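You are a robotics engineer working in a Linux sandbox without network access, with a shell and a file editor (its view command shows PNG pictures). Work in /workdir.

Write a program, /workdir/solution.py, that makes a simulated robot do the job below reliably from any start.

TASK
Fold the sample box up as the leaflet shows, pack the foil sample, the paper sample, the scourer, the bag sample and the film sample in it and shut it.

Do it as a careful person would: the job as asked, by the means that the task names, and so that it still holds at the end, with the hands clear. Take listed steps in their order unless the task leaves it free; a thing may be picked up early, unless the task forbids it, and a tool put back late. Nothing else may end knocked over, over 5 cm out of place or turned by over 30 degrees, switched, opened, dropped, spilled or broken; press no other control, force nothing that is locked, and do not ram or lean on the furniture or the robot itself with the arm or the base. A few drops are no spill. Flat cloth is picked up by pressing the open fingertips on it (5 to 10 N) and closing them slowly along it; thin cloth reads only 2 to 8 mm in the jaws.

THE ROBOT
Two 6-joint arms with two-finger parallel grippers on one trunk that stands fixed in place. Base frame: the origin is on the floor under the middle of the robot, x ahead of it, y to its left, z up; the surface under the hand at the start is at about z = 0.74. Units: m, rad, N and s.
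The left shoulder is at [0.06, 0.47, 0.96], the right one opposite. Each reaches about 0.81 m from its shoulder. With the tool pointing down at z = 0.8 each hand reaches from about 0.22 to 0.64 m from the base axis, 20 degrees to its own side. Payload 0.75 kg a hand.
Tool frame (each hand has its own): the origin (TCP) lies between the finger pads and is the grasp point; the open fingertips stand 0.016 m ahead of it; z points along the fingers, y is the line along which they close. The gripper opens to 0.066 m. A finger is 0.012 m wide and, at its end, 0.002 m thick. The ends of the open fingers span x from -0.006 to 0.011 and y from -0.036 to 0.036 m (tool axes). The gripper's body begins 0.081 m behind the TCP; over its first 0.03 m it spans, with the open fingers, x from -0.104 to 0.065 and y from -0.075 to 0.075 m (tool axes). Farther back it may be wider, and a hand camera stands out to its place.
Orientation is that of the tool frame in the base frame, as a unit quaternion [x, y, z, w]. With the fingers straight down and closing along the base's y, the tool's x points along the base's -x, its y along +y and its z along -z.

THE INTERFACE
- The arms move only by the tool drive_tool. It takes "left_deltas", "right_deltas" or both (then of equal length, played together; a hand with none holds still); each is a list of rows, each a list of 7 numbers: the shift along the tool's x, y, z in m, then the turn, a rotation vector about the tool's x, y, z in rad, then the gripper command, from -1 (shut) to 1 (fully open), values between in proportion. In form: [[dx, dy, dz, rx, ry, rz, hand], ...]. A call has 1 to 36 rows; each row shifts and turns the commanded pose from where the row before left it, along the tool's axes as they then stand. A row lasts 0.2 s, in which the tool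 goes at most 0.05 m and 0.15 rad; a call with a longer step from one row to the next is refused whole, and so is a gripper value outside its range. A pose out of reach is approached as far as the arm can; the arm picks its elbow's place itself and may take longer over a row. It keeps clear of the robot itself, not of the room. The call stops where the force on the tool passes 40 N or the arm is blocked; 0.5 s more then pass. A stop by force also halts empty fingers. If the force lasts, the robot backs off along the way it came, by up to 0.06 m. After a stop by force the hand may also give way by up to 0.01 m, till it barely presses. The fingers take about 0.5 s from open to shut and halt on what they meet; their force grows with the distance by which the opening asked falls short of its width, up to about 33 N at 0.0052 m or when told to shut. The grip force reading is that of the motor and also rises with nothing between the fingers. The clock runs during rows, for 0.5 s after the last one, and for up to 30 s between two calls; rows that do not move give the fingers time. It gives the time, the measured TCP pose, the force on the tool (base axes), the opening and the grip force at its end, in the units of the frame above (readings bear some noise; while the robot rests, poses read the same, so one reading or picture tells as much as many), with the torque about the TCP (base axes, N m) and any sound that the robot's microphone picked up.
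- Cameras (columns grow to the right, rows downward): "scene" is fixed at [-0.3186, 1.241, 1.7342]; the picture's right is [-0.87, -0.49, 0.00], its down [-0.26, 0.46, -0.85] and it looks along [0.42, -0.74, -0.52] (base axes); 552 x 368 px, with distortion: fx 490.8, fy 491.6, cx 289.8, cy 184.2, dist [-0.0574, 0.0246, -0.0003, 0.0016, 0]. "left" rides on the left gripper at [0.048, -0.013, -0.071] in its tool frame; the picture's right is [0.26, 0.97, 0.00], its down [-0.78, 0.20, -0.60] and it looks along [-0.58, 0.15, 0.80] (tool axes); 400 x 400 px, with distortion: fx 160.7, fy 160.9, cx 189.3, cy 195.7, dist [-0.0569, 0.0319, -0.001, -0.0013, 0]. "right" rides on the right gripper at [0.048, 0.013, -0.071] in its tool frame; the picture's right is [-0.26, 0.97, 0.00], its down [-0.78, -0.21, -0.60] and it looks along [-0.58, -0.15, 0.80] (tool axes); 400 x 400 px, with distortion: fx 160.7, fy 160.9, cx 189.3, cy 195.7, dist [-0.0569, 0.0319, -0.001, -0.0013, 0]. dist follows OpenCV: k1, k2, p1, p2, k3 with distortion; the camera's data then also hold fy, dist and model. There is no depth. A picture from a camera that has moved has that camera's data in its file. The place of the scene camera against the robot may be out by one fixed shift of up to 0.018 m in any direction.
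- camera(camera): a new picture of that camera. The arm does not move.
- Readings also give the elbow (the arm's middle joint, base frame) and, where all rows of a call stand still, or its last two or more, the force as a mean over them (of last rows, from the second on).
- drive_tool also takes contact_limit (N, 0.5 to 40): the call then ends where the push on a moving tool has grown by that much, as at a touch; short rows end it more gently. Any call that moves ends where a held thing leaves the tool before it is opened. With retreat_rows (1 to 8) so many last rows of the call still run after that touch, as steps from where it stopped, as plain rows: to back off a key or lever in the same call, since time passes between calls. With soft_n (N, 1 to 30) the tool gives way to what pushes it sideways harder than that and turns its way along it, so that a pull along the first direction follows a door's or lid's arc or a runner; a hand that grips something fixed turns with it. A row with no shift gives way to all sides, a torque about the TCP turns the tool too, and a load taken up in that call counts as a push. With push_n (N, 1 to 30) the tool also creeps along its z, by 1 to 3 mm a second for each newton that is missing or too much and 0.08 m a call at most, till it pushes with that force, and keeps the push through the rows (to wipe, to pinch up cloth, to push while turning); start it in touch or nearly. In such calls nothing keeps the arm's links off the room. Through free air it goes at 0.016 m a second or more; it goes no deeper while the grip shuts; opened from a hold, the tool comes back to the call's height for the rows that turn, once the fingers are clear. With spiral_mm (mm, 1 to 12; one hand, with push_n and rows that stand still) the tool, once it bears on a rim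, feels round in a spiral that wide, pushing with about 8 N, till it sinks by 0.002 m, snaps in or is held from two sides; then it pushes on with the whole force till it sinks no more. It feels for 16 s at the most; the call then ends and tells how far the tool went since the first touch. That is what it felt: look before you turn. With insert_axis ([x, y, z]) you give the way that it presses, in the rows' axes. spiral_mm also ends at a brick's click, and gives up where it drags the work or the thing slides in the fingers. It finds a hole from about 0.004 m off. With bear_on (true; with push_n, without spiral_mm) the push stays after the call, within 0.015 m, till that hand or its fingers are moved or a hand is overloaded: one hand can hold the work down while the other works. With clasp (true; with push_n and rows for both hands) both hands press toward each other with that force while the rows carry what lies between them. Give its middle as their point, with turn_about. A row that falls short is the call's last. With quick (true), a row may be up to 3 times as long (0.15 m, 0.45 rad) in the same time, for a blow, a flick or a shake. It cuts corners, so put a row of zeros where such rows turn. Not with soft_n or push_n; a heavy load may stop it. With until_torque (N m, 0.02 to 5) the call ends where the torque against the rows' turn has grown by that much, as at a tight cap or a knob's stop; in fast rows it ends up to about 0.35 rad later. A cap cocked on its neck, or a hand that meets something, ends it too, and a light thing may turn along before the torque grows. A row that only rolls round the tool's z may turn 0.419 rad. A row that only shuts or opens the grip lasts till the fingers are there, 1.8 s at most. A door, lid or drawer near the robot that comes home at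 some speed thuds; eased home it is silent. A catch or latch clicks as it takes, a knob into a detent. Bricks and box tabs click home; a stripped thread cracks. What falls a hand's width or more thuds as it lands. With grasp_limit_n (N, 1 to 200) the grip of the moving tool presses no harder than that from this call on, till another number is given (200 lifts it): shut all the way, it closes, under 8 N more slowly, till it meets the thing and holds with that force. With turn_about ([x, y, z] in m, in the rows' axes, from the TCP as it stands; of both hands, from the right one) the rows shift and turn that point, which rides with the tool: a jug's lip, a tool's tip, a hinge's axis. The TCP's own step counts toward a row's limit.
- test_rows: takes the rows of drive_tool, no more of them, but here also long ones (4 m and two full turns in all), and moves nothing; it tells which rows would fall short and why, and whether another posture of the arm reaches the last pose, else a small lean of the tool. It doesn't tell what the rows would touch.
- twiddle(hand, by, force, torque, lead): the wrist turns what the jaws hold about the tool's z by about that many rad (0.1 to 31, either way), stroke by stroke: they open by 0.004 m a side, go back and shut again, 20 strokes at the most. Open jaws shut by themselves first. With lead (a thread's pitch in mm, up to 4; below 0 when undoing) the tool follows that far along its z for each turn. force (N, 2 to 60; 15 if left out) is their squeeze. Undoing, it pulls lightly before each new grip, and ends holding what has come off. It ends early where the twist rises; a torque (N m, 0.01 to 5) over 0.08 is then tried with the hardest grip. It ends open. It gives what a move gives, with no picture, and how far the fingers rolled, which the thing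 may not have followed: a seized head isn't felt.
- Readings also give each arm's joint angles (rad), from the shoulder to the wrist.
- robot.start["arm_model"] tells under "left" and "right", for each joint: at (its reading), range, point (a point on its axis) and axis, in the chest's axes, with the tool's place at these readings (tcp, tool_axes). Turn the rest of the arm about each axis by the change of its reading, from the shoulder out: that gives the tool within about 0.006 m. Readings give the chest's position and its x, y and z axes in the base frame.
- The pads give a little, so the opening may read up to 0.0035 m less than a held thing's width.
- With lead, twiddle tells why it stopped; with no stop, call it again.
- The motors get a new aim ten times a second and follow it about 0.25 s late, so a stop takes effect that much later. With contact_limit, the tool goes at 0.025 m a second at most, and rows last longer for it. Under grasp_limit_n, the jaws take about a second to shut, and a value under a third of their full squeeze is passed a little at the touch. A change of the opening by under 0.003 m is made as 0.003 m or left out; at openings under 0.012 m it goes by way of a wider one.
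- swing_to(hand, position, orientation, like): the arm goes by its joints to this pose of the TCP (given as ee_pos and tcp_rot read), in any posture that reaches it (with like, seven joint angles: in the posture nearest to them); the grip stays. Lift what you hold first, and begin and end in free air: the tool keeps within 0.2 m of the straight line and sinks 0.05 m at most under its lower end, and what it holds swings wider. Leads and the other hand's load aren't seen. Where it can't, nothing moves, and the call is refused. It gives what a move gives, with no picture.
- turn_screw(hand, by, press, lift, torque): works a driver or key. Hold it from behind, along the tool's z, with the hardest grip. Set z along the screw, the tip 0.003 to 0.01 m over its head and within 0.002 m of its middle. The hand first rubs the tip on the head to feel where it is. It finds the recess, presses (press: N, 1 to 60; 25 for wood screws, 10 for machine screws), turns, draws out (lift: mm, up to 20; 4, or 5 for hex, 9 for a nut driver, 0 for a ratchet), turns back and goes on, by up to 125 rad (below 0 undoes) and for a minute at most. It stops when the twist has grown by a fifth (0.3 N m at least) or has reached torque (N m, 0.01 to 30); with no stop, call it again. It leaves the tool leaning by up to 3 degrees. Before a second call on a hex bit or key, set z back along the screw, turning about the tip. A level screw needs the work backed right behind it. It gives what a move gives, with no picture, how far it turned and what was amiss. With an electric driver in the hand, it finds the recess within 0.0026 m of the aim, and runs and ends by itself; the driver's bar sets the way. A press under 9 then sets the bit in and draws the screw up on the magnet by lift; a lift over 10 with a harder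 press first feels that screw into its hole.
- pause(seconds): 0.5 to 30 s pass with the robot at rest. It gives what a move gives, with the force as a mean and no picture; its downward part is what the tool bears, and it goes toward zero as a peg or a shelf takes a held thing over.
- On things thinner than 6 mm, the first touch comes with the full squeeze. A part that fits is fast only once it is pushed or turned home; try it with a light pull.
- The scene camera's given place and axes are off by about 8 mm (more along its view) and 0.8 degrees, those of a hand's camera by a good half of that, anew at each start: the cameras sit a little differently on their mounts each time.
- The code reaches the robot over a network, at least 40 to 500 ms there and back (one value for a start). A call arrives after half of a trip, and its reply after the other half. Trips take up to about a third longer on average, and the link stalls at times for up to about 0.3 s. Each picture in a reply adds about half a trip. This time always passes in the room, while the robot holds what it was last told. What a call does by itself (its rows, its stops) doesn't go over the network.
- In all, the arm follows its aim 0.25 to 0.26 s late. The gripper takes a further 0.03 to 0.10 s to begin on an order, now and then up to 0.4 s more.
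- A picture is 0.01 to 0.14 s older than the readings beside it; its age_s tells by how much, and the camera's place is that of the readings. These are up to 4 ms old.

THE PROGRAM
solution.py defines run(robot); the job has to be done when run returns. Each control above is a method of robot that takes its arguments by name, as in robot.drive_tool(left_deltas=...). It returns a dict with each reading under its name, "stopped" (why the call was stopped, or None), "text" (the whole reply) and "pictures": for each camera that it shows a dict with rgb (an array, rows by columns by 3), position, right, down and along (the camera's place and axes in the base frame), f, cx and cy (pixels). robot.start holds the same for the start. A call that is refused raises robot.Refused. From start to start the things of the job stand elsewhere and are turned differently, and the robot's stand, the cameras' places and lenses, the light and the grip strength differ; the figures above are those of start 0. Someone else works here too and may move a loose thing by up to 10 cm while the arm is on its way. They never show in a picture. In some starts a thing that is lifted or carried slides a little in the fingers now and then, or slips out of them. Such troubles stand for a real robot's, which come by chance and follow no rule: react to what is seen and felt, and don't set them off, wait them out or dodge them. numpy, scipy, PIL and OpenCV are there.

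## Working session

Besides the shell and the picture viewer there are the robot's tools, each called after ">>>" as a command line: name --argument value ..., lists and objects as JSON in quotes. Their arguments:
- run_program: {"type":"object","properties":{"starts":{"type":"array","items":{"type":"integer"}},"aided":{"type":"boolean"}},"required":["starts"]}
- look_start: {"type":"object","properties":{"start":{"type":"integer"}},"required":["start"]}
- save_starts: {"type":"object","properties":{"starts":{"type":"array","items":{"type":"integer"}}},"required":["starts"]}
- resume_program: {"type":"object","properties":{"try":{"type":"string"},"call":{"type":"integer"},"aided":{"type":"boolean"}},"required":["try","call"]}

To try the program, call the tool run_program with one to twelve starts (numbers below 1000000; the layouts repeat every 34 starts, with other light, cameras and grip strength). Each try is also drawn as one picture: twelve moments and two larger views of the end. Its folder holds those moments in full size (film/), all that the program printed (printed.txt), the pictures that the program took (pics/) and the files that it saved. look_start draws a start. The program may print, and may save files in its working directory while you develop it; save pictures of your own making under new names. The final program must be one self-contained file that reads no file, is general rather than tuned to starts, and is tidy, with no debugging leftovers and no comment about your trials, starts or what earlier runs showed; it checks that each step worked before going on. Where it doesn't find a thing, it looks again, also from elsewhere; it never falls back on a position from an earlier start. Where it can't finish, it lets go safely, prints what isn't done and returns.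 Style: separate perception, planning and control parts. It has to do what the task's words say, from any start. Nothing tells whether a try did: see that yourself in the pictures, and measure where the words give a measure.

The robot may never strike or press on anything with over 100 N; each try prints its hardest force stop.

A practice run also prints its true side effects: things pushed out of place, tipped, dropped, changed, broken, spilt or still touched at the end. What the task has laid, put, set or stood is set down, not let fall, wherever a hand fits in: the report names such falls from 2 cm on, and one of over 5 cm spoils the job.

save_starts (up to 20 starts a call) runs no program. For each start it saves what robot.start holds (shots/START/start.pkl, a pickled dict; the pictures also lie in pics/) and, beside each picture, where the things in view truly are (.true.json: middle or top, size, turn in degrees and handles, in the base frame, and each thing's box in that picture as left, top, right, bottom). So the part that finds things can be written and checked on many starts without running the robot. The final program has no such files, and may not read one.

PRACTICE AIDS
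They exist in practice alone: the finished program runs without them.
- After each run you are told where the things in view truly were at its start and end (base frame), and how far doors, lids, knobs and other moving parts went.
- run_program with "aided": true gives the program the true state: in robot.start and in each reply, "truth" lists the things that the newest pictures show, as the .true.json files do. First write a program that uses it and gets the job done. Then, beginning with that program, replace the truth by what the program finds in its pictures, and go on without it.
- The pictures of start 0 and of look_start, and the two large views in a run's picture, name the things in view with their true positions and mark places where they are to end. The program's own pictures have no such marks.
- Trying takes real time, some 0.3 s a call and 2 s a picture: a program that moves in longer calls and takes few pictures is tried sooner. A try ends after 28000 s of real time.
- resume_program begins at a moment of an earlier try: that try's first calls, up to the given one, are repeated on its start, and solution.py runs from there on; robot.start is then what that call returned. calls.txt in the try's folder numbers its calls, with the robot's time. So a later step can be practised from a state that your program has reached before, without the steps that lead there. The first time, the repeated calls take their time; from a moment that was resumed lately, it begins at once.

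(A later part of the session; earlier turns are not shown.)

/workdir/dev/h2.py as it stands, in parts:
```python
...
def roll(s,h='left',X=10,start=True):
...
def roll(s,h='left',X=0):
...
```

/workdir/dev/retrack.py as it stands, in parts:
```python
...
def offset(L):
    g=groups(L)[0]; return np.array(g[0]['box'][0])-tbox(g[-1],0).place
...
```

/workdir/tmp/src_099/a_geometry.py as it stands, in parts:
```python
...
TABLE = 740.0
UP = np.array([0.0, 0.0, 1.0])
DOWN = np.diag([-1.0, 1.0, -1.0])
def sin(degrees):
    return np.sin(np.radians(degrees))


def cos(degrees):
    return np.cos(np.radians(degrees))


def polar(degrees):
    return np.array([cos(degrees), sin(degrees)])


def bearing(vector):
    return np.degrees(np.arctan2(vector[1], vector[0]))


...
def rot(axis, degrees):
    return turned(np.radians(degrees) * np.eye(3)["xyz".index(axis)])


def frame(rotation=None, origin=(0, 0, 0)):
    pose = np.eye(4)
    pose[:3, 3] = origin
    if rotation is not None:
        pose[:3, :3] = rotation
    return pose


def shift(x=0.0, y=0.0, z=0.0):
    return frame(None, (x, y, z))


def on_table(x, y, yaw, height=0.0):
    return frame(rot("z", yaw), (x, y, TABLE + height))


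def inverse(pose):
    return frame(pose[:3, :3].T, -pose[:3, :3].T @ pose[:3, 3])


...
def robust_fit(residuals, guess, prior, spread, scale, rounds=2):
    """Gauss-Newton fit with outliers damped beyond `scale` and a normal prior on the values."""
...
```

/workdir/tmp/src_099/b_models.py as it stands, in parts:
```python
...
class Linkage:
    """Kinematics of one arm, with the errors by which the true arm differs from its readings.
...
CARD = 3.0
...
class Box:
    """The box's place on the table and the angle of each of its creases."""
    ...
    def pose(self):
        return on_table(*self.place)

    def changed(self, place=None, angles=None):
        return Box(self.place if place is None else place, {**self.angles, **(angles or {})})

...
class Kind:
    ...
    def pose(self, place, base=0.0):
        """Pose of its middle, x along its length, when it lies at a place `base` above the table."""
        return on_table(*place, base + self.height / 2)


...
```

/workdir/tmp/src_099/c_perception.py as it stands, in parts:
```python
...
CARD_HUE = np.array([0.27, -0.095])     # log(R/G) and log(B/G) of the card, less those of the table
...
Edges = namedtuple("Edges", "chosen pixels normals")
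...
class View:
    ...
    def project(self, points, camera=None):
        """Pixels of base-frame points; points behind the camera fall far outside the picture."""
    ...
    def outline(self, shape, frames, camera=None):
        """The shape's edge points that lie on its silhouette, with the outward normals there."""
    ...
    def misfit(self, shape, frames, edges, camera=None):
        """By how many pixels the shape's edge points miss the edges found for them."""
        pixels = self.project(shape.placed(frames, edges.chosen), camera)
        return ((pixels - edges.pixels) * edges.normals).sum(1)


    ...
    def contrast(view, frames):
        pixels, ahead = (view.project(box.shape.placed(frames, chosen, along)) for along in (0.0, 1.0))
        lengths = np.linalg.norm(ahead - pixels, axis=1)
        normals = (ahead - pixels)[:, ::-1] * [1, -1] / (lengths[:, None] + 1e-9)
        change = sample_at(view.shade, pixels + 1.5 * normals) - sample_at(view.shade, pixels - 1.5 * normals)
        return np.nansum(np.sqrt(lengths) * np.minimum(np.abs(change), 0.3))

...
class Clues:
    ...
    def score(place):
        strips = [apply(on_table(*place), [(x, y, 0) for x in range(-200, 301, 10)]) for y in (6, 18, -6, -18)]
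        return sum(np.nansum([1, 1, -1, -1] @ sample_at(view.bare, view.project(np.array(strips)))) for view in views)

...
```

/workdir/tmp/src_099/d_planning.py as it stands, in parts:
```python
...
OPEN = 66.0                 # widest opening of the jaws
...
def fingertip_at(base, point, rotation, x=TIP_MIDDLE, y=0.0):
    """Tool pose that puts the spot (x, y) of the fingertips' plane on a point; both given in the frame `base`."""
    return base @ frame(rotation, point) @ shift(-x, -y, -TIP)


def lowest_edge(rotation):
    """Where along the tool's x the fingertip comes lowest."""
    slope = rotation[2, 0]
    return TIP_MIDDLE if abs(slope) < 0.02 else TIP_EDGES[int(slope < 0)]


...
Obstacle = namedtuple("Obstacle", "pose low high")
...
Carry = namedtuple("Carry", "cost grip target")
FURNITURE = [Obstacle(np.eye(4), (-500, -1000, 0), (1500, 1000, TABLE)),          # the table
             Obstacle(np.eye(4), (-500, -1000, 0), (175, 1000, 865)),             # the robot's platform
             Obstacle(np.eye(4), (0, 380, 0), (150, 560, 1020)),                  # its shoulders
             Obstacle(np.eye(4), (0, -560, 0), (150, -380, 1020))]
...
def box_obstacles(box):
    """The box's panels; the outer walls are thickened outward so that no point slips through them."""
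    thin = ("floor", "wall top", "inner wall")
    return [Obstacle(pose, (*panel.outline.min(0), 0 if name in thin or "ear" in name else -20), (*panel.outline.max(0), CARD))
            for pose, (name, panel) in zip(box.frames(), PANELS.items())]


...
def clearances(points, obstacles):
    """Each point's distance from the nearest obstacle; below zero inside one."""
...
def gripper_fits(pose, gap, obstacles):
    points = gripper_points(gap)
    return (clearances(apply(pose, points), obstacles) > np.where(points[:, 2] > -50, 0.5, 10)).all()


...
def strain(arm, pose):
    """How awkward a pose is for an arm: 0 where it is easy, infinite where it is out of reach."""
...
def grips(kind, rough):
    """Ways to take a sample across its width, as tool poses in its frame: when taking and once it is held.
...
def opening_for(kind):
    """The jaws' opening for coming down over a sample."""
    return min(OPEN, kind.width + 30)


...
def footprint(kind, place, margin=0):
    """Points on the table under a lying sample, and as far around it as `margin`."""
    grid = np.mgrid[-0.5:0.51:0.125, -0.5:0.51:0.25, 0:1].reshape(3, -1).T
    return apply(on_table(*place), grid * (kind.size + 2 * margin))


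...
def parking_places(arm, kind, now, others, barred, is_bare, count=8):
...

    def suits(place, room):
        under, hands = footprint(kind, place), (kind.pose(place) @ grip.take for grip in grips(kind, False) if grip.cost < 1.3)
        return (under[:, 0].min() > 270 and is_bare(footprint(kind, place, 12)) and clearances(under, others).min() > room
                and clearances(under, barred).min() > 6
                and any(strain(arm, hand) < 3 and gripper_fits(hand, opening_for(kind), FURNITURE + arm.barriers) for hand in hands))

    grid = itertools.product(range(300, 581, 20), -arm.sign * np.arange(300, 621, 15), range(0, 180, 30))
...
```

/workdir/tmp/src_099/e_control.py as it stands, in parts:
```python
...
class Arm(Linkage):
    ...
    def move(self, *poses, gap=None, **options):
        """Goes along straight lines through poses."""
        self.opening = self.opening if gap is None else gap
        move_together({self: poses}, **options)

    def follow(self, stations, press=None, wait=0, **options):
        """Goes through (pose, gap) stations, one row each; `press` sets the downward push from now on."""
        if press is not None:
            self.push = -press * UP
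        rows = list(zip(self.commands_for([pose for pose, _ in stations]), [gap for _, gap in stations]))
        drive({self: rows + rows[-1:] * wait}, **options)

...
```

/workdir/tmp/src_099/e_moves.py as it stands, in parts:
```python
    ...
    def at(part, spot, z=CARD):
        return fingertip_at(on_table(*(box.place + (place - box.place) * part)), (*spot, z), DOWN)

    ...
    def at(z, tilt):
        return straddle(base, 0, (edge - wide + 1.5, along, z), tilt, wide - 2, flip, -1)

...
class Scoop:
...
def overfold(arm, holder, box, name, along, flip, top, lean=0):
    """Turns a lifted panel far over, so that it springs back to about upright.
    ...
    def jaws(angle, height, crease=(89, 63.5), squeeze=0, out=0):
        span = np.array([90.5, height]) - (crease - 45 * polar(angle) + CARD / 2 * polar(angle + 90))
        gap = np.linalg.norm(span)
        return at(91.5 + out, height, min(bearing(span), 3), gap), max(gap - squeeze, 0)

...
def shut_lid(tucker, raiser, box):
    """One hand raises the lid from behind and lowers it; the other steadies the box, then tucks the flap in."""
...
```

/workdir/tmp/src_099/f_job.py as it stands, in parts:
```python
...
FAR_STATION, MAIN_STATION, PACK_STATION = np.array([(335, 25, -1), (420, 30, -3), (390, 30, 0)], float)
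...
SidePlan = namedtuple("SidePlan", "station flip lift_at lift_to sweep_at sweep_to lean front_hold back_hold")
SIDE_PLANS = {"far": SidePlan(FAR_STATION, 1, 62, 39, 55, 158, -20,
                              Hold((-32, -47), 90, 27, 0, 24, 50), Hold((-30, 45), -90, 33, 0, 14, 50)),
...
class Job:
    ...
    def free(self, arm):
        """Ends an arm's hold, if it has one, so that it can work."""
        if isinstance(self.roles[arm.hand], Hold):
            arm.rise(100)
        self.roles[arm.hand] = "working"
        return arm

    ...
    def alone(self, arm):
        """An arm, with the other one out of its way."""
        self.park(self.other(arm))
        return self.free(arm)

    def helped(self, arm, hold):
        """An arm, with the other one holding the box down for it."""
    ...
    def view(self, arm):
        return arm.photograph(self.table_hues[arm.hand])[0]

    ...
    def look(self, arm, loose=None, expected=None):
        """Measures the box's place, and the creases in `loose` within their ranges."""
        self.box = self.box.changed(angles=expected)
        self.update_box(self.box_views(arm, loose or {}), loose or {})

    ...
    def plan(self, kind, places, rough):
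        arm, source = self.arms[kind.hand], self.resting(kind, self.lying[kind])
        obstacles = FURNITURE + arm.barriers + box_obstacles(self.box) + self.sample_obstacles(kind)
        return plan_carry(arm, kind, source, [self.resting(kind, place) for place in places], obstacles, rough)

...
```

```bash
cd /workdir && cat src/e_moves.py src/e_moves2.py
```

```text
# ------------------------------------------------------------------------------------------------------
# Moves on the box
# ------------------------------------------------------------------------------------------------------

Hold = namedtuple("Hold", "spot azimuth lean spin force gap")
ROLL_AT = -55               # where along the front wall it is pinched: at one tab, with room to press over the other


def hold_down(arm, box, hold):
    """Presses the fingertips on the card so that the box stays put while the other hand works."""
    rotation = aim(hold.azimuth, hold.lean, hold.spin)
    high, low = (fingertip_at(box.pose, (*hold.spot, z), rotation, lowest_edge(rotation)) for z in (110, CARD))
    arm.swing(high)
    arm.move(low, gap=hold.gap, step=25)
    arm.stay(press=hold.force)


def drag(box, place, spots, press=16):
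    """Slides the box to a place with each arm's open fingertips pressed on its spot."""
    def at(part, spot, z=CARD):
        return fingertip_at(on_table(*(box.place + (place - box.place) * part)), (*spot, z), DOWN)

    for arm, spot in spots.items():
        arm.swing(at(0, spot, 90))
        arm.opening = OPEN
    move_together({arm: [at(0, spot)] for arm, spot in spots.items()})
    for arm in spots:
        arm.push = -press * UP
    move_together({arm: [arm.goal] for arm in spots})
    for arm, spot in spots.items():
        way = (at(1, spot) - at(0, spot))[:3, 3]
        arm.push += 0.35 * press * way / (np.linalg.norm(way) + 5)
    routes = {arm: [shift(*(arm.pose - arm.goal)[:2, 3]) @ at(part, spot) for part in (0.25, 0.5, 0.75, 1)]
              for arm, spot in spots.items()}
    move_together(routes, step=12, turn=0.04)
    for _ in range(2):
        lags = {arm: (route[-1] - arm.pose)[:2, 3] for arm, route in routes.items()}
        if max(np.linalg.norm(lag) for lag in lags.values()) > 4:
            move_together({arm: [shift(*np.clip(lag, -10, 10)) @ arm.goal] for arm, lag in lags.items()}, step=8)
    for arm in spots:
        arm.restart()
    move_together({arm: [arm.goal, shift(z=2) @ arm.goal, shift(z=90) @ arm.goal] for arm in spots})


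def lift(arm, box, name, along, flip, top, squeeze, inset=None):
    """Breaks the crease of a flat panel: one finger presses beside the crease, the other levers up the edge."""
    panel, width = PANELS[name], panel_width(name)
    wide = OPEN if inset is None else width + inset
    tight, edge = wide - 16, panel.hinge + width
    base = box.pose @ frame(rot("z", panel.outward))

    def beside(out, z):
        return straddle(base, 0, (edge + out, along, z), -6, wide, flip, 1)

    def at(z, tilt):
        return straddle(base, 0, (edge - wide + 1.5, along, z), tilt, wide - 2, flip, -1)

    arm.swing(above(arm, beside(5, 20), 75))
    arm.opening = wide
    arm.descend(*(beside(5, z) for z in (20, 8, 0)))
    arm.push, out = -3 * UP, 5
    for _ in range(4):
        short = arm.fingertip(base, flip)[0] - (edge - 1.5)
        if short > 1:
            out -= min(short + 1, 6)
            arm.move(beside(out, 0), step=3)
    edge = arm.fingertip(base, flip)[0] - 0.5
    arm.push = -(18 + squeeze / 2) * UP - squeeze / 2 * base[:3, 0]
    arm.follow([(at(CARD + 2, -4.5), wide), (at(CARD, -3), wide)])
    arm.follow([(at(CARD, -2.5), tight)], wait=3, grasp_limit_n=0.65 * squeeze)
    for tilts in ([-2, -1.5, -1, -0.5, 0, 1, 2, 3.5, 5, 7.5, 10, 12.5, 15], range(18, 31, 3), range(33, top + 1, 3)):
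        arm.follow([(at(CARD + 2 * sin(max(tilt, 0)), tilt), tight) for tilt in tilts], grasp_limit_n=squeeze)
        if arm.gap < tight + 2:
            break
    arm.follow([(at(z, tilts[-1]), gap) for z, gap in ((6, tight), (10, tight), (14, OPEN), (20, OPEN), (30, OPEN))], press=0)
    arm.move(at(90, 0))


class Scoop:
    """Poses for turning a panel over with the outer finger of the open hand, and the first part of that move."""

    def __init__(self, arm, box, name, along, flip, lean=0):
        self.arm, self.box, self.name, self.along, self.flip, self.lean = arm, box, name, along, flip, lean
        self.panel, self.width = PANELS[name], panel_width(name)

    def at(self, out, up, tilt=-5):
        point = (self.panel.hinge + out, self.along, up)
        return straddle(self.box.pose, self.panel.outward, point, tilt, OPEN, self.flip, 1, self.lean)

    def around(self, angle, radius):
        return self.at(radius * cos(angle), radius * sin(angle) + CARD / 2)

    def angle(self):
        """The panel's angle, from where the finger is."""
        out, _, up = self.arm.fingertip(self.box.pose @ frame(rot("z", self.panel.outward)), self.flip)
        arm = np.array([out - self.panel.hinge, up - CARD / 2])
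        return bearing(arm) + np.degrees(2.5 / np.linalg.norm(arm))

    def get_behind(self, height):
        self.arm.swing(self.at(self.width + 8, 90))
        self.arm.opening = OPEN
        self.arm.descend(self.at(self.width + 8, max(25, height + 15)), self.at(self.width + 8, height))

    def start(self):
        """Slides the finger under the raised edge and takes the panel up to 60 degrees."""
        now, width = self.box.angles[self.name], self.width
        low = np.clip(width * sin(0.6 * now) - 8, 2, 0.54 * width)
        self.get_behind(low)
        self.arm.move(*(self.at(width * cos(angle) - 5, np.clip(width * sin(angle) - 13, low, 0.54 * width))
                        for angle in (now, 25, 35, 45, 60) if angle >= now), step=8)
        self.arm.correct(0.6)


def overfold(arm, holder, box, name, along, flip, top, lean=0):
    """Turns a lifted panel far over, so that it springs back to about upright.

    The hard last part goes straight down, which keeps the joints' friction out of the force reading.
    """
    scoop, held_at = Scoop(arm, box, name, along, flip, lean), holder.pose
    size = scoop.width / 55.4
    scoop.start()
    arm.move(*(scoop.at(out * size, up * size) for out, up in ((4, 44), (-17, 41), (-37, 31))), step=15)
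    scoop.box = box.changed(box.place + np.r_[(holder.pose - held_at)[:2, 3], 0])
    for _ in range(7):
        if scoop.angle() < top - 2.5:
            arm.correct()
            arm.move(scoop.around(top - 3, 35), step=10)
    arm.relax()
    arm.move(scoop.at(-22 * size, 42 * size), scoop.at(8, 44 * size), scoop.at(14, 95), step=25)


def crease_flap(arm, box, top=112):
    """Turns the lifted flap only just past upright: it has to keep its spring to hold the lid shut."""
    scoop = Scoop(arm, box, "flap", 0, -1)
    scoop.start()
    arm.move(scoop.at(2, 32), scoop.around(top - 4, 36), step=12)
    for _ in range(2):
        if scoop.angle() < top - 4:
            arm.correct()
            arm.move(arm.goal, step=10)
    arm.relax()
    arm.move(scoop.at(10, 40), scoop.at(34, 44), scoop.at(38, 95), step=25)


def ear_direction(name, angle):
    """The direction in which an ear of an upright side points."""
    return np.array([-ENDS[name.split()[0]] * sin(angle), np.sign(PANELS[name].outward) * cos(angle), 0])


def ear_root(name):
    return np.array([ENDS[name.split()[0]] * 109, np.sign(PANELS[name].outward) * 85.6, 0])


def twist_ear(arm, box, name, top=145):
    """Pinches an ear from above and turns it inward, over the edge of the flat wall beside it."""
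    now, depth, outward = box.angles[name], 39, np.sign(ear_root(name)) * [1, 0, 0]
    leaning = depth * cos(box.angles[PANELS[name].parent]) * outward
    clear = 6 * outward + 3 * UP        # tips the side outward, so that the ear's foot passes over the floor's edge

    def at(angle, z, flip, offset=0):
        along = ear_direction(name, max(angle, -5))
        x, fingers = flip * (cos(12) * along + sin(12) * UP), sin(12) * along - cos(12) * UP
        point = ear_root(name) + offset + 42 * ear_direction(name, angle) + z * UP
        return fingertip_at(box.pose, point, np.array([x, np.cross(fingers, x), fingers]).T)

    def room(flip):
        postures = [arm.joints_for(at(angle, depth, flip)) for angle in np.linspace(now, top, 20)]
        if any(q is None for q in postures):
            return -1
        return Linkage.LIMITS[1, 5] - np.abs(np.unwrap([q[5] for q in postures])).max()

    def turn(first, last):
        angles = np.linspace(first, last, int(abs(last - first) / 7.5) + 2)[1:]
        arm.move(*(at(angle, depth, flip, clear) for angle in angles), turn=0.14)

    flip = max((1, -1), key=room)
    arm.swing(above(arm, at(now, 62, flip, leaning), 38))
    arm.opening = 40
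    arm.descend(at(now, 62, flip, leaning), at(now, depth, flip, leaning))
    arm.stay(gap=0, wait=3, grasp_limit_n=30)
    if arm.gap < 1.2:
        raise Trouble(f"the jaws missed the {name}")
    arm.relax()
    turn(now, top)
    turn(top, 80)
    arm.stay(gap=30, wait=2)
    arm.move(at(80, 85, flip))


def nip_ear(arm, box, name, flip, lean, nip=8):
    """Leads a turned-in ear further round and nips it against its side, so that it springs back to square."""
    side, way = PANELS[name].parent, np.prod(np.sign(ear_root(name)[:2]))
    root = 109 + 45 * max(0.0, cos(box.angles[side]))

    def at(inner, outer, forward, z=39):
        """Pose and gap for the two pads' distances outward, and their distance forward, from the ear's crease."""
        point = (root + outer, way * (85.6 + forward), z)
        return straddle(box.pose, PANELS[side].outward, point, 0, outer - inner, flip, 1, lean), outer - inner

    over, arm.opening = at(-34, 17, 38, 64)
    arm.swing(above(arm, over, 25))
    arm.descend(over, at(-34, 17, 38)[0])
    arm.follow([at(-35, 17, 28), at(-36, 17, 19), at(-38, 17, 10), at(-38, 16, 1), at(-36, 13, -8), at(-32, 8, -16)])
    arm.correct(0.4)
    arm.follow([at(-27, 5, -24), at(-21, 3, -30), at(-15, 1, -34), at(-nip - 3, 0, -36), at(-nip, 0, -36)], wait=2, grasp_limit_n=30)
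    arm.relax()
    arm.follow([at(-20, -2, -30), at(-32, -3, -16), at(-38, -3, 0), at(-38, -3, 4, 60), at(-38, -3, 4, 80), at(-38, -3, 4, 100)])


def front_slope(box):
    """The inner wall's angle to the table."""
    return sum(box.angles[name] for name in ("front wall", "wall top", "inner wall"))


def turn_inner_wall(arm, box):
    """Turns the lifted inner wall over to beyond upright."""
    scoop, now = Scoop(arm, box, "inner wall", 0, 1), front_slope(box)
    width, at = scoop.width, scoop.at
    low = max(width * sin(now) - 11, 2)
    scoop.get_behind(low)
    arm.move(at(width * cos(now) - 8, low),
             *(at(width * cos(angle) - 10, max(low, width * sin(angle) - 9)) for angle in range(25, 66, 10) if angle > now),
             at(-2, 38, 5), at(-14, 35, 14), at(-24, 28, 14), step=8)
    arm.relax()
    arm.move(at(-10, 40, 5), at(20, 40), at(28, 95), step=25)


def hoist_front_wall(arm, box, top=58):
    """Pinches the standing inner wall and pulls it up and over, which breaks the front wall's crease."""
    now, slope = box.angles["front wall"], front_slope(box)

    def at(wall, inner, out=32):
        y, z = np.array([89, CARD / 2]) + 62 * polar(wall) + out * polar(inner)
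        return straddle(box.pose, 90, (y, 0, z), inner - 90, -1, 1, -1)

    arm.swing(shift(z=20) @ at(now, slope, 76))
    arm.move(at(now, slope, 76), at(now, slope, 38), gap=44)
    arm.correct()
    arm.follow([(at(now, slope), 0)], wait=5, grasp_limit_n=12)
    arm.move(*(at(wall, slope + 0.8 * (wall - now)) for wall in np.linspace(now, top, 6)[1:]), step=15)
    arm.follow([(at(top / 2, slope + top / 2 - now), gap) for gap in (0, OPEN)], wait=2)
    arm.move(at(0.4 * top, slope + 0.4 * top - now, 76))


def roll_front_wall(arm, box):
    """Stands the front wall up with one finger behind it, and shuts the jaws to roll the inner wall down inside."""
    now = box.angles["front wall"]

    def at(y, z, tilt=-12, gap=OPEN):
        return straddle(box.pose, 90, (y, ROLL_AT, z), tilt, gap, 1, 1)

    def behind(angle, press):
        y, z = np.array([89, CARD / 2]) + 63 * polar(angle) + CARD / 2 * polar(angle - 90)
        return y - 11 * min(0.21, cos(angle) / sin(angle)) - press, max(z - 11, 2)

    def jaws(angle, height, crease=(89, 63.5), squeeze=0, out=0):
        span = np.array([90.5, height]) - (crease - 45 * polar(angle) + CARD / 2 * polar(angle + 90))
        gap = np.linalg.norm(span)
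        return at(91.5 + out, height, min(bearing(span), 3), gap), max(gap - squeeze, 0)

    y, z = behind(now, -12)
    arm.swing(at(y + 18, 105))
    arm.move(at(y + 18, 95), at(y + 14, z + 30), at(y, z), gap=OPEN)
    arm.correct()
    arm.move(*(at(*behind(angle, press), tilt) for angle, press, tilt in
               ((now, 3, -12), (35, 5, -12), (48, 6, -16), (60, 7, -26), (72, 7, -38)) if angle >= now), step=8)
    for _ in range(3):
        arm.correct()
        arm.move(at(95, 53, -60), step=6)
        if arm.fingertip(box.pose, 1)[1] < 97.5:
            break
    arm.follow([(at(96, 54, -60, gap), gap) for gap in (60, 54)], wait=2, grasp_limit_n=60)
    arm.follow([jaws(angle, z, out=6) for angle, z in ((-48, 53), (-38, 53), (-28, 51), (-18, 48), (-8, 43))], press=4)
    for stations, press in (([jaws(0, 37, out=6), jaws(7, 32, out=5)], 8), ([jaws(14, 27, out=5), jaws(20, 23, out=4)], 11),
                            ([jaws(28, 17, (88, 63), out=3), jaws(35, 13, (87.5, 63), 0, 2)], 11),
                            ([jaws(42, 13, (87, 62.5), 2, 2), jaws(50, 13, (86.5, 62), 3, 1)], 7)):
        arm.correct(0.4)
        arm.follow(stations, press=press, wait=1)
    arm.follow([jaws(57, 13, (86, 61.5), 4), jaws(65, 13, (85, 60.5), 5), jaws(72, 13, (84, 59.5), 6),
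                jaws(80, 13, (83, 58), 8), jaws(90, 13, (82.3, 57), 10)], press=4, wait=4)


def latch_front_wall(pincher, presser, box):
    """With the rolled wall pinched by one hand, presses its top with the other until the tabs click home."""
    def top(z):
        return fingertip_at(box.pose, (-69, 94, z), aim(86, 80), TIP_EDGES[1])

    link, pinch = pincher.link, pincher.goal
    presser.swing(shift(-20, -50, 30) @ top(100))
    presser.opening = 0
    presser.descend(top(85), top(70), top(64))
    for (squeeze, sway), force in itertools.product(((5, 0), (3, -3), (9, 3), (4, 0)), (14, 22, 28, 32)):
        if force == 14:
            pincher.follow([(box.pose @ shift(y=sway) @ inverse(box.pose) @ pinch, 0)], press=6, wait=3, grasp_limit_n=squeeze)
        presser.follow([(top(60), 0)], press=force, wait=2)
        if link.clicked:
            break
    presser.stay(press=14)
    pincher.stay(gap=30, press=0, wait=3)
    if link.clicked:
        presser.follow([(top(59), 0)], press=26, wait=2)
        pincher.rise(100)
    else:
        pincher.follow([(straddle(box.pose, 90, (96, ROLL_AT, z), tilt, OPEN, 1, 1), OPEN)
                        for z, tilt in ((15, 0), (20, -12), (30, -25), (45, -38), (55, -50), (75, -50), (105, -35))])
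    presser.follow([(top(80), 0)], press=0, wait=2)
    presser.move(shift(0, -50, 80) @ presser.goal)


def shift_box(arm, box, place):
    """Slides the box to a place by its latched front wall."""
    def at(place, z):
        return straddle(on_table(*place), 90, (85.6, 0, z), 0, -1, 1, -1)

    arm.swing(at(box.place, 120))
    arm.opening = 40
    arm.descend(at(box.place, 70), at(box.place, 38))
    arm.stay(gap=0, wait=5, grasp_limit_n=12)
    arm.move(at(place, 38), step=10, turn=0.04)
    arm.correct()
    arm.move(arm.goal)
    arm.stay(gap=40, wait=2)
    arm.relax()
    arm.rise(90)


def lid_point(angle, out, up=0.0):
    """y and z of a point on the lid, `out` from its crease, with the back wall raised first and then the lid turned."""
    return np.array([-89, CARD / 2]) + 55 * polar(180 - min(angle, 90)) + out * polar(180 - angle) + up * polar(90 - angle)


def hoist_back_wall(arm, box, top=62):
    """Pinches the near wing and pulls the lid up by it, which breaks the back wall's crease."""
    now = box.angles["back wall"]

    def at(angle, up=28):
        return box.pose @ frame(aim(90, 15 + 11 * angle / top - angle, 180), (-104.4, *lid_point(angle, 52, up)))

    arm.swing(at(now, 110))
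    arm.opening = 36
    arm.descend(at(now, 72), at(now, 50), at(now, 31))
    arm.correct()
    arm.follow([(at(now), 0)], wait=7, grasp_limit_n=12)
    for angles in np.split(np.linspace(now, top, 7)[1:], 2):
        arm.move(*map(at, angles), step=25)
        arm.correct(0.6)
    arm.relax()
    arm.move(at(0.68 * top), at(0.35 * top))
    arm.stay(gap=36, wait=2)
    arm.move(at(0.35 * top, 110))


def shut_lid(tucker, raiser, box):
    """One hand raises the lid from behind and lowers it; the other steadies the box, then tucks the flap in."""
    low = 60 if box.angles["lid"] < 12 else 42      # once the lid's crease is soft, the back wall needs its own push

    def lid(angle):
        y, z = lid_point(angle, np.interp(angle, [10, 40, 95, 125, 150], [138, 115, low, low, 60]), -CARD)
        gap = np.interp(angle, [40, 85], [0, OPEN])
        tilt = min(56, np.degrees(np.arccos(np.clip((y + 91.5) / 67, -1, 1)))) if angle > 90 else 56
        return straddle(box.pose, 90, (y, 0, z), tilt, gap, 1, 1), gap

    def caught():
        return (raiser.pose - raiser.goal)[2, 3] > 9

    def finger(y, z):
        return fingertip_at(box.pose, (0, y, z), aim(-85, 72))

    def flap(angle, out):
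        return finger(*lid_point(155, 168) + out * polar(25 - angle) + 4 * polar(115 - angle))

    def tuck(inward):
        tucker.move(finger(110, 74), finger(132, 84), finger(128, 125), flap(25, 36))
        tucker.correct()
        tucker.move(*(flap(angle, 31) for angle in (50, 65, 80, 92, 105)), step=10)
        tucker.correct(0.7)
        move_together({tucker: [finger(y - inward, z) for y, z in ((70, 87), (71, 76), (73, 69))],
                       raiser: [lid(angle)[0] for angle in (161, 166, 171)]}, step=6)
        tucker.move(finger(110, 78))
        raiser.follow([lid(angle) for angle in (173, 176, 179)])
        raiser.follow([lid(180)], press=8, wait=2)

    tucker.swing(finger(100, 110))
    tucker.opening = 0
    tucker.descend(finger(78, 85), finger(78, 72), finger(78, 63))
    tucker.follow([(finger(78, 62), 0)], press=12)

    first = min(box.angles["back wall"], 40) - 8
    under = lid(first)[0]
    raiser.swing(shift(0, -90, 100) @ under)
    raiser.move(shift(0, -70, 20) @ under, under, gap=0)
    raiser.follow([lid(angle) for angle in np.linspace(first, 90, 17)[1:]])
    raiser.follow([lid(angle) for angle in range(95, 141, 5)])
    raiser.correct()
    raiser.follow([lid(angle) for angle in np.linspace(140, 155, 5)[1:]])
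    if caught():
        raise Trouble("a wing has caught on a side")

    tucker.follow([(finger(78, 66), 0)], press=0)
    for inward in (0, 4, 7):
        tuck(inward)
        if not caught():
            break
        raiser.follow([lid(angle) for angle in (175, 168, 160, 151, 155)], press=0)
    else:
        raise Trouble("the flap has caught on the front wall")

    raiser.follow([lid(178)], press=0)
    raiser.move(shift(0, -20, 70) @ lid(180)[0])
    raiser.move(shift(0, -90, 10) @ raiser.goal)
    tucker.descend(finger(90, 82), finger(70, 76), finger(70, 63))
    tucker.follow([(finger(70, 61), 0)], press=22, wait=2)
    tucker.rise(70)


# ------------------------------------------------------------------------------------------------------
# Moves with a sample
# ------------------------------------------------------------------------------------------------------

SAMPLE_SQUEEZE = 8.0


def pick_up(arm, kind, pose):
    """From just over a sample: comes down, takes it lightly and lifts it off."""
    arm.correct()
    arm.descend(shift(z=22) @ pose, shift(z=8) @ pose, pose)
    arm.stay(gap=0, wait=6, grasp_limit_n=SAMPLE_SQUEEZE)
    if not kind.height - 5 < arm.gap < kind.width + 8:
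        raise Trouble(f"the jaws missed the {kind.name}")
    arm.carrying = kind
    arm.move(shift(z=12) @ pose, step=6)
    arm.relax()


def set_down(arm, pose, height, aside=(0, 0)):
    """Carries the sample at a height over the table, comes down `aside` of a pose, eases it there and lets go."""
    def raised(pose):
        return above(arm, pose, max(20.0, TABLE + height - pose[2, 3]))

    entry, width = shift(*aside) @ pose, arm.carrying.width
    arm.move(raised(arm.goal), step=20)
    arm.check_grip()
    arm.glide(raised(entry))
    arm.move(shift(z=min(arm.goal[2, 3] - pose[2, 3], 72)) @ entry, step=20)
    arm.correct()
    arm.descend(shift(z=30) @ entry, shift(z=12) @ entry)
    arm.correct()
    arm.move(shift(z=7) @ pose, shift(z=0.5) @ pose, step=6)
    arm.check_grip()
    arm.carrying = None
    arm.stay(gap=width + 6, wait=3)
    arm.move(shift(z=25) @ pose, step=10)
    arm.relax()
    arm.move(shift(z=70) @ pose, above(arm, pose, 150))
```

```bash
cd /workdir && ls tmp | head -80; ls pics | head -30; python3 -m pyflakes --version; python3 -m pylint --version; awk 'length>120 {print FILENAME":"FNR": "$0}' src/[a-f]_*.py
```

```text
a.png
cal5.pkl
cal8.pkl
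col.py
design.py
design2.py
dry
geo.py
hs.py
hs2.py
hs3.py
hs4.py
hs5.py
hs6.py
hs7.py
ih.py
ih2.py
ih3.py
jump.py
kp.npy
kp.py
kp2.py
kp3.py
kp4.py
kp5.py
kp6.py
lay.py
left.png
m0.png
m1.png
m2.png
o
o1
o2
off.py
pk.py
ps.py
pv.py
pv2.py
pv3.py
q.py
rch.py
right.png
s80.py
scene.png
sides.py
slip.py
src_090
src_093
src_094
src_095
src_096
src_099
t.py
t1.py
t2.py
t3.py
t4.py
t5.py
t6.py
top.py
v.png
src/b_models.py:69:         pitch = np.arctan2(np.hypot(*wrist[:2]), wrist[2]) - np.arctan2(self.FORE * np.sin(bend), upper + self.FORE * cosine)
src/b_models.py:197:         self.shape.points, self.shape.directions = np.roll(self.shape.points, 1, 1), np.roll(self.shape.directions, 1, 1)
src/c_perception.py:33:         along, across = np.moveaxis(self.hue @ np.array([CARD_HUE, CARD_HUE[::-1] * [-1, 1]]).T, -1, 0) / (CARD_HUE @ CARD_HUE)
src/c_perception.py:117:     return Edges(outline.chosen[good], (outline.pixels + offset[:, None] * outline.normals)[good], outline.normals[good])
src/c_perception.py:181:     prior, spread = np.r_[box.place, np.zeros(18 * len(arms))], np.r_[200, 200, 50, np.tile(Linkage.ERROR_SPREAD, len(arms))]
src/c_perception.py:226:     return max(range(low, high + 1), key=lambda angle: sum(contrast(view, box.changed(angles={name: angle}).frames()) for view in views))
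src/c_perception.py:249:         pixels = self.view.project(np.stack(np.meshgrid(xs, ys, TABLE + base + 0.6 * kind.height, indexing="ij"), -1)[:, :, 0])
src/c_perception.py:271:                 place = robust_fit(lambda v: self.view.misfit(shape, frames(v), edges), place, prior, [8, 8, 6], reach / 4)
src/d_planning.py:34:     return fingertip_at(base @ frame(rot("z", outward)), point, rotation, lowest_edge(rotation), finger * flip * (gap + 1) / 2)
src/d_planning.py:73:     return [Obstacle(pose, (*panel.outline.min(0), 0 if name in thin or "ear" in name else -20), (*panel.outline.max(0), CARD))
src/d_planning.py:160:     takes = sorted(((grip.cost + strain(arm, source @ grip.take), grip) for grip in grips(kind, rough)), key=lambda t: t[0])
src/d_planning.py:185:     tops = [max(heights[clearances(point + heights[:, None] * UP, level) <= 0], default=0) for point in footprint(kind, place)]
src/d_planning.py:196:     passes = [(first + (last - first) * part, 12) for first, last in zip(route, route[1:]) for part in np.linspace(0, 1, 6)]
src/d_planning.py:198:             for place, margin in passes + [(stop, 36) for stop in route[1:]] for pose, low, high in box_obstacles(Box(place))]
src/d_planning.py:208:         under, hands = footprint(kind, place), (kind.pose(place) @ grip.take for grip in grips(kind, False) if grip.cost < 1.3)
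src/d_planning.py:209:         return (under[:, 0].min() > 270 and is_bare(footprint(kind, place, 12)) and clearances(under, others).min() > room
src/d_planning.py:211:                 and any(strain(arm, hand) < 3 and gripper_fits(hand, opening_for(kind), FURNITURE + arm.barriers) for hand in hands))
src/e_control.py:207:     """How far a call got that was cut short. The move goes on only if card left the jaws or a sample settled in them."""
src/e_moves.py:75:     arm.follow([(at(z, tilts[-1]), gap) for z, gap in ((6, tight), (10, tight), (14, OPEN), (20, OPEN), (30, OPEN))], press=0)
src/e_moves.py:205:     arm.follow([at(-27, 5, -24), at(-21, 3, -30), at(-15, 1, -34), at(-nip - 3, 0, -36), at(-nip, 0, -36)], wait=2, grasp_limit_n=30)
src/e_moves.py:207:     arm.follow([at(-20, -2, -30), at(-32, -3, -16), at(-38, -3, 0), at(-38, -3, 4, 60), at(-38, -3, 4, 80), at(-38, -3, 4, 100)])
src/e_moves.py:222:              *(at(width * cos(angle) - 10, max(low, width * sin(angle) - 9)) for angle in range(25, 66, 10) if angle > now),
src/e_moves.py:274:     for stations, press in (([jaws(0, 37, out=6), jaws(7, 32, out=5)], 8), ([jaws(14, 27, out=5), jaws(20, 23, out=4)], 11),
src/e_moves.py:294:             pincher.follow([(box.pose @ shift(y=sway) @ inverse(box.pose) @ pinch, 0)], press=6, wait=3, grasp_limit_n=squeeze)
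src/e_moves.py:329:     return np.array([-89, CARD / 2]) + 55 * polar(180 - min(angle, 90)) + out * polar(180 - angle) + up * polar(90 - angle)
src/f_job.py:23: SURVEYS = {"left": ([(450, 240, 90, 5), (450, 400, 90, 15)], [(580, 310, 45, 25), (330, 310, 90, 10), (420, 90, -45, 15)]),
src/f_job.py:336:                 poses = [fingertip_at(on_table(*place), (*spot, CARD), DOWN) for place in (self.box.place, self.station)]
src/f_job.py:389:             overfold(self.helped(self.left, plan.front_hold), self.right, self.box, side, plan.sweep_at, plan.flip, top, plan.lean)
src/f_job.py:399:         for arm, ear, hold in ((self.left, f"{end} front ear", plan.front_hold), (self.right, f"{end} back ear", plan.back_hold)):
src/f_job.py:437:         square = dict.fromkeys(["front wall", "wall top", "inner wall", "far side", "near side", "far front ear", "near front ear"], 90)
src/f_job.py:467:             box, self.box = self.box, self.box.changed(angles={"back wall": 40, "lid": 35})   # where a loose lid springs to
src/f_job.py:469:             self.look(self.alone(self.right), loose, {"back wall": 89, "lid": 91, "flap": 88, "far wing": 90, "near wing": 90})
python3.13: No module named pyflakes
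python3.13: No module named pylint
```

```bash
cd /workdir && cat > tmp/tidy.py <<'E'
def sub(path, pairs):
    s=open(path).read()
    for a,b in pairs:
        assert s.count(a)==1,(path,a,s.count(a))
        s=s.replace(a,b)
    open(path,'w').write(s)

sub('src/b_models.py',[
("""        pitch = np.arctan2(np.hypot(*wrist[:2]), wrist[2]) - np.arctan2(self.FORE * np.sin(bend), upper + self.FORE * cosine)
""","""        slant = np.arctan2(np.hypot(*wrist[:2]), wrist[2])
        pitch = slant - np.arctan2(self.FORE * np.sin(bend), upper + self.FORE * cosine)
"""),
("""        self.shape.points, self.shape.directions = np.roll(self.shape.points, 1, 1), np.roll(self.shape.directions, 1, 1)
""","""        self.shape.points = np.roll(self.shape.points, 1, 1)
        self.shape.directions = np.roll(self.shape.directions, 1, 1)
"""),
])
sub('src/c_perception.py',[
("""        along, across = np.moveaxis(self.hue @ np.array([CARD_HUE, CARD_HUE[::-1] * [-1, 1]]).T, -1, 0) / (CARD_HUE @ CARD_HUE)
""","""        card_axes = np.array([CARD_HUE, CARD_HUE[::-1] * [-1, 1]]) / (CARD_HUE @ CARD_HUE)
        along, across = np.moveaxis(self.hue @ card_axes.T, -1, 0)
"""),
("""    return Edges(outline.chosen[good], (outline.pixels + offset[:, None] * outline.normals)[good], outline.normals[good])
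""","""    pixels = outline.pixels + offset[:, None] * outline.normals
    return Edges(outline.chosen[good], pixels[good], outline.normals[good])
"""),
("""    prior, spread = np.r_[box.place, np.zeros(18 * len(arms))], np.r_[200, 200, 50, np.tile(Linkage.ERROR_SPREAD, len(arms))]
""","""    prior = np.r_[box.place, np.zeros(18 * len(arms))]
    spread = np.r_[200, 200, 50, np.tile(Linkage.ERROR_SPREAD, len(arms))]
"""),
("""    return max(range(low, high + 1), key=lambda angle: sum(contrast(view, box.changed(angles={name: angle}).frames()) for view in views))
""","""    def score(angle):
        frames = box.changed(angles={name: angle}).frames()
        return sum(contrast(view, frames) for view in views)

    return max(range(low, high + 1), key=score)
"""),
("""        pixels = self.view.project(np.stack(np.meshgrid(xs, ys, TABLE + base + 0.6 * kind.height, indexing="ij"), -1)[:, :, 0])
""","""        grid = np.stack(np.meshgrid(xs, ys, TABLE + base + 0.6 * kind.height, indexing="ij"), -1)[:, :, 0]
        pixels = self.view.project(grid)
"""),
("""                place = robust_fit(lambda v: self.view.misfit(shape, frames(v), edges), place, prior, [8, 8, 6], reach / 4)
""","""                place = robust_fit(lambda v: self.view.misfit(shape, frames(v), edges), place, prior,
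                                   [8, 8, 6], reach / 4)
"""),
])
sub('src/d_planning.py',[
("""    return fingertip_at(base @ frame(rot("z", outward)), point, rotation, lowest_edge(rotation), finger * flip * (gap + 1) / 2)
""","""    spot = lowest_edge(rotation), finger * flip * (gap + 1) / 2
    return fingertip_at(base @ frame(rot("z", outward)), point, rotation, *spot)
"""),
("""    thin = ("floor", "wall top", "inner wall")
    return [Obstacle(pose, (*panel.outline.min(0), 0 if name in thin or "ear" in name else -20), (*panel.outline.max(0), CARD))
""","""    def underside(name):
        return 0 if name in ("floor", "wall top", "inner wall") or name.endswith(" ear") else -20

    return [Obstacle(pose, (*panel.outline.min(0), underside(name)), (*panel.outline.max(0), CARD))
"""),
("""    takes = sorted(((grip.cost + strain(arm, source @ grip.take), grip) for grip in grips(kind, rough)), key=lambda t: t[0])
    best = Carry(np.inf, None, None)
    for cost, grip in takes:
""","""    takes = [(grip.cost + strain(arm, source @ grip.take), grip) for grip in grips(kind, rough)]
    best = Carry(np.inf, None, None)
    for cost, grip in sorted(takes, key=lambda entry: entry[0]):
"""),
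("""    tops = [max(heights[clearances(point + heights[:, None] * UP, level) <= 0], default=0) for point in footprint(kind, place)]
""","""    tops = [max(heights[clearances(point + heights[:, None] * UP, level) <= 0], default=0)
            for point in footprint(kind, place)]
"""),
("""    passes = [(first + (last - first) * part, 12) for first, last in zip(route, route[1:]) for part in np.linspace(0, 1, 6)]
    return [Obstacle(pose, np.array(low) - margin, np.array(high) + margin)
            for place, margin in passes + [(stop, 36) for stop in route[1:]] for pose, low, high in box_obstacles(Box(place))]
""","""    passes = [(place, 12) for first, last in zip(route, route[1:]) for place in np.linspace(first, last, 6)]
    stops = [(place, 36) for place in route[1:]]
    return [Obstacle(pose, np.array(low) - margin, np.array(high) + margin)
            for place, margin in passes + stops for pose, low, high in box_obstacles(Box(place))]
"""),
("""    def suits(place, room):
        under, hands = footprint(kind, place), (kind.pose(place) @ grip.take for grip in grips(kind, False) if grip.cost < 1.3)
        return (under[:, 0].min() > 270 and is_bare(footprint(kind, place, 12)) and clearances(under, others).min() > room
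                and clearances(under, barred).min() > 6
                and any(strain(arm, hand) < 3 and gripper_fits(hand, opening_for(kind), FURNITURE + arm.barriers) for hand in hands))
""","""    def handy(place):
        takes = (kind.pose(place) @ grip.take for grip in grips(kind, False) if grip.cost < 1.3)
        return any(strain(arm, take) < 3 and gripper_fits(take, opening_for(kind), FURNITURE + arm.barriers)
                   for take in takes)

    def suits(place, room):
        under = footprint(kind, place)
        return (under[:, 0].min() > 270 and is_bare(footprint(kind, place, 12))
                and clearances(under, others).min() > room and clearances(under, barred).min() > 6 and handy(place))
"""),
])
sub('src/e_control.py',[
('''    """How far a call got that was cut short. The move goes on only if card left the jaws or a sample settled in them."""
''','''    """How far a call got that was cut short. It goes on only if card left the jaws or a sample settled in them."""
'''),
])
sub('src/e_moves.py',[
("""    arm.follow([(at(z, tilts[-1]), gap) for z, gap in ((6, tight), (10, tight), (14, OPEN), (20, OPEN), (30, OPEN))], press=0)
""","""    release = (6, tight), (10, tight), (14, OPEN), (20, OPEN), (30, OPEN)
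    arm.follow([(at(z, tilts[-1]), gap) for z, gap in release], press=0)
"""),
("""    arm.follow([at(-27, 5, -24), at(-21, 3, -30), at(-15, 1, -34), at(-nip - 3, 0, -36), at(-nip, 0, -36)], wait=2, grasp_limit_n=30)
""","""    arm.follow([at(-27, 5, -24), at(-21, 3, -30), at(-15, 1, -34), at(-nip - 3, 0, -36), at(-nip, 0, -36)],
               wait=2, grasp_limit_n=30)
"""),
("""    arm.follow([at(-20, -2, -30), at(-32, -3, -16), at(-38, -3, 0), at(-38, -3, 4, 60), at(-38, -3, 4, 80), at(-38, -3, 4, 100)])
""","""    arm.follow([at(-20, -2, -30), at(-32, -3, -16), at(-38, -3, 0), *(at(-38, -3, 4, z) for z in (60, 80, 100))])
"""),
("""    arm.move(at(width * cos(now) - 8, low),
             *(at(width * cos(angle) - 10, max(low, width * sin(angle) - 9)) for angle in range(25, 66, 10) if angle > now),
             at(-2, 38, 5), at(-14, 35, 14), at(-24, 28, 14), step=8)
""","""    rising = [at(width * cos(angle) - 10, max(low, width * sin(angle) - 9))
              for angle in range(25, 66, 10) if angle > now]
    arm.move(at(width * cos(now) - 8, low), *rising, at(-2, 38, 5), at(-14, 35, 14), at(-24, 28, 14), step=8)
"""),
("""    for stations, press in (([jaws(0, 37, out=6), jaws(7, 32, out=5)], 8), ([jaws(14, 27, out=5), jaws(20, 23, out=4)], 11),
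""","""    for stations, press in (([jaws(0, 37, out=6), jaws(7, 32, out=5)], 8),
                            ([jaws(14, 27, out=5), jaws(20, 23, out=4)], 11),
"""),
("""            pincher.follow([(box.pose @ shift(y=sway) @ inverse(box.pose) @ pinch, 0)], press=6, wait=3, grasp_limit_n=squeeze)
""","""            swayed = shift(*sway * box.pose[:3, 1]) @ pinch
            pincher.follow([(swayed, 0)], press=6, wait=3, grasp_limit_n=squeeze)
"""),
("""    return np.array([-89, CARD / 2]) + 55 * polar(180 - min(angle, 90)) + out * polar(180 - angle) + up * polar(90 - angle)
""","""    crease = np.array([-89, CARD / 2]) + 55 * polar(180 - min(angle, 90))
    return crease + out * polar(180 - angle) + up * polar(90 - angle)
"""),
("""        arm = np.array([out - self.panel.hinge, up - CARD / 2])
        return bearing(arm) + np.degrees(2.5 / np.linalg.norm(arm))
""","""        lever = np.array([out - self.panel.hinge, up - CARD / 2])
        return bearing(lever) + np.degrees(2.5 / np.linalg.norm(lever))
"""),
])
sub('src/f_job.py',[
("""SURVEYS = {"left": ([(450, 240, 90, 5), (450, 400, 90, 15)], [(580, 310, 45, 25), (330, 310, 90, 10), (420, 90, -45, 15)]),
""","""SURVEYS = {"left": ([(450, 240, 90, 5), (450, 400, 90, 15)],
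                    [(580, 310, 45, 25), (330, 310, 90, 10), (420, 90, -45, 15)]),
"""),
("""                poses = [fingertip_at(on_table(*place), (*spot, CARD), DOWN) for place in (self.box.place, self.station)]
""","""                poses = [fingertip_at(base, (*spot, CARD), DOWN) for base in (self.box.pose, on_table(*self.station))]
"""),
("""            overfold(self.helped(self.left, plan.front_hold), self.right, self.box, side, plan.sweep_at, plan.flip, top, plan.lean)
            self.look(self.left, loose,""","""            arm = self.helped(self.left, plan.front_hold)
            overfold(arm, self.right, self.box, side, plan.sweep_at, plan.flip, top, plan.lean)
            self.look(arm, loose,"""),
("""        for arm, ear, hold in ((self.left, f"{end} front ear", plan.front_hold), (self.right, f"{end} back ear", plan.back_hold)):
""","""        for arm, ear, hold in ((self.left, f"{end} front ear", plan.front_hold),
                               (self.right, f"{end} back ear", plan.back_hold)):
"""),
("""        square = dict.fromkeys(["front wall", "wall top", "inner wall", "far side", "near side", "far front ear", "near front ear"], 90)
""","""        square = dict.fromkeys(["front wall", "wall top", "inner wall", "far side", "near side",
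                                "far front ear", "near front ear"], 90)
"""),
("""            box, self.box = self.box, self.box.changed(angles={"back wall": 40, "lid": 35})   # where a loose lid springs to
            shut_lid(self.free(self.left), self.free(self.right), box)
            self.look(self.alone(self.right), loose, {"back wall": 89, "lid": 91, "flap": 88, "far wing": 90, "near wing": 90})

""","""            box, self.box = self.box, self.box.changed(angles=sprung_open)
            shut_lid(self.free(self.left), self.free(self.right), box)
            self.look(self.alone(self.right), loose, tucked_in)

        sprung_open = {"back wall": 40, "lid": 35}
        tucked_in = {"back wall": 89, "lid": 91, "flap": 88, "far wing": 90, "near wing": 90}
"""),
("SidePlan(FAR_STATION, 1, 62, 39, 55, 158, -20,","SidePlan(FAR_STATION, 1, 62, 39, 55, 156, -20,"),
])
E
python3 tmp/tidy.py; awk 'length>120 {print FILENAME":"FNR": "$0}' src/[a-f]_*.py; grep -n '"ear" in\|" ear"' src/*.py
```

```text
src/d_planning.py:74:        return 0 if name in ("floor", "wall top", "inner wall") or name.endswith(" ear") else -20
src/f_job.py:165:        ears = [name for name in loose if name.endswith(" ear") and box.angles[name] > -15 and loose[name][1] > 90]
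```

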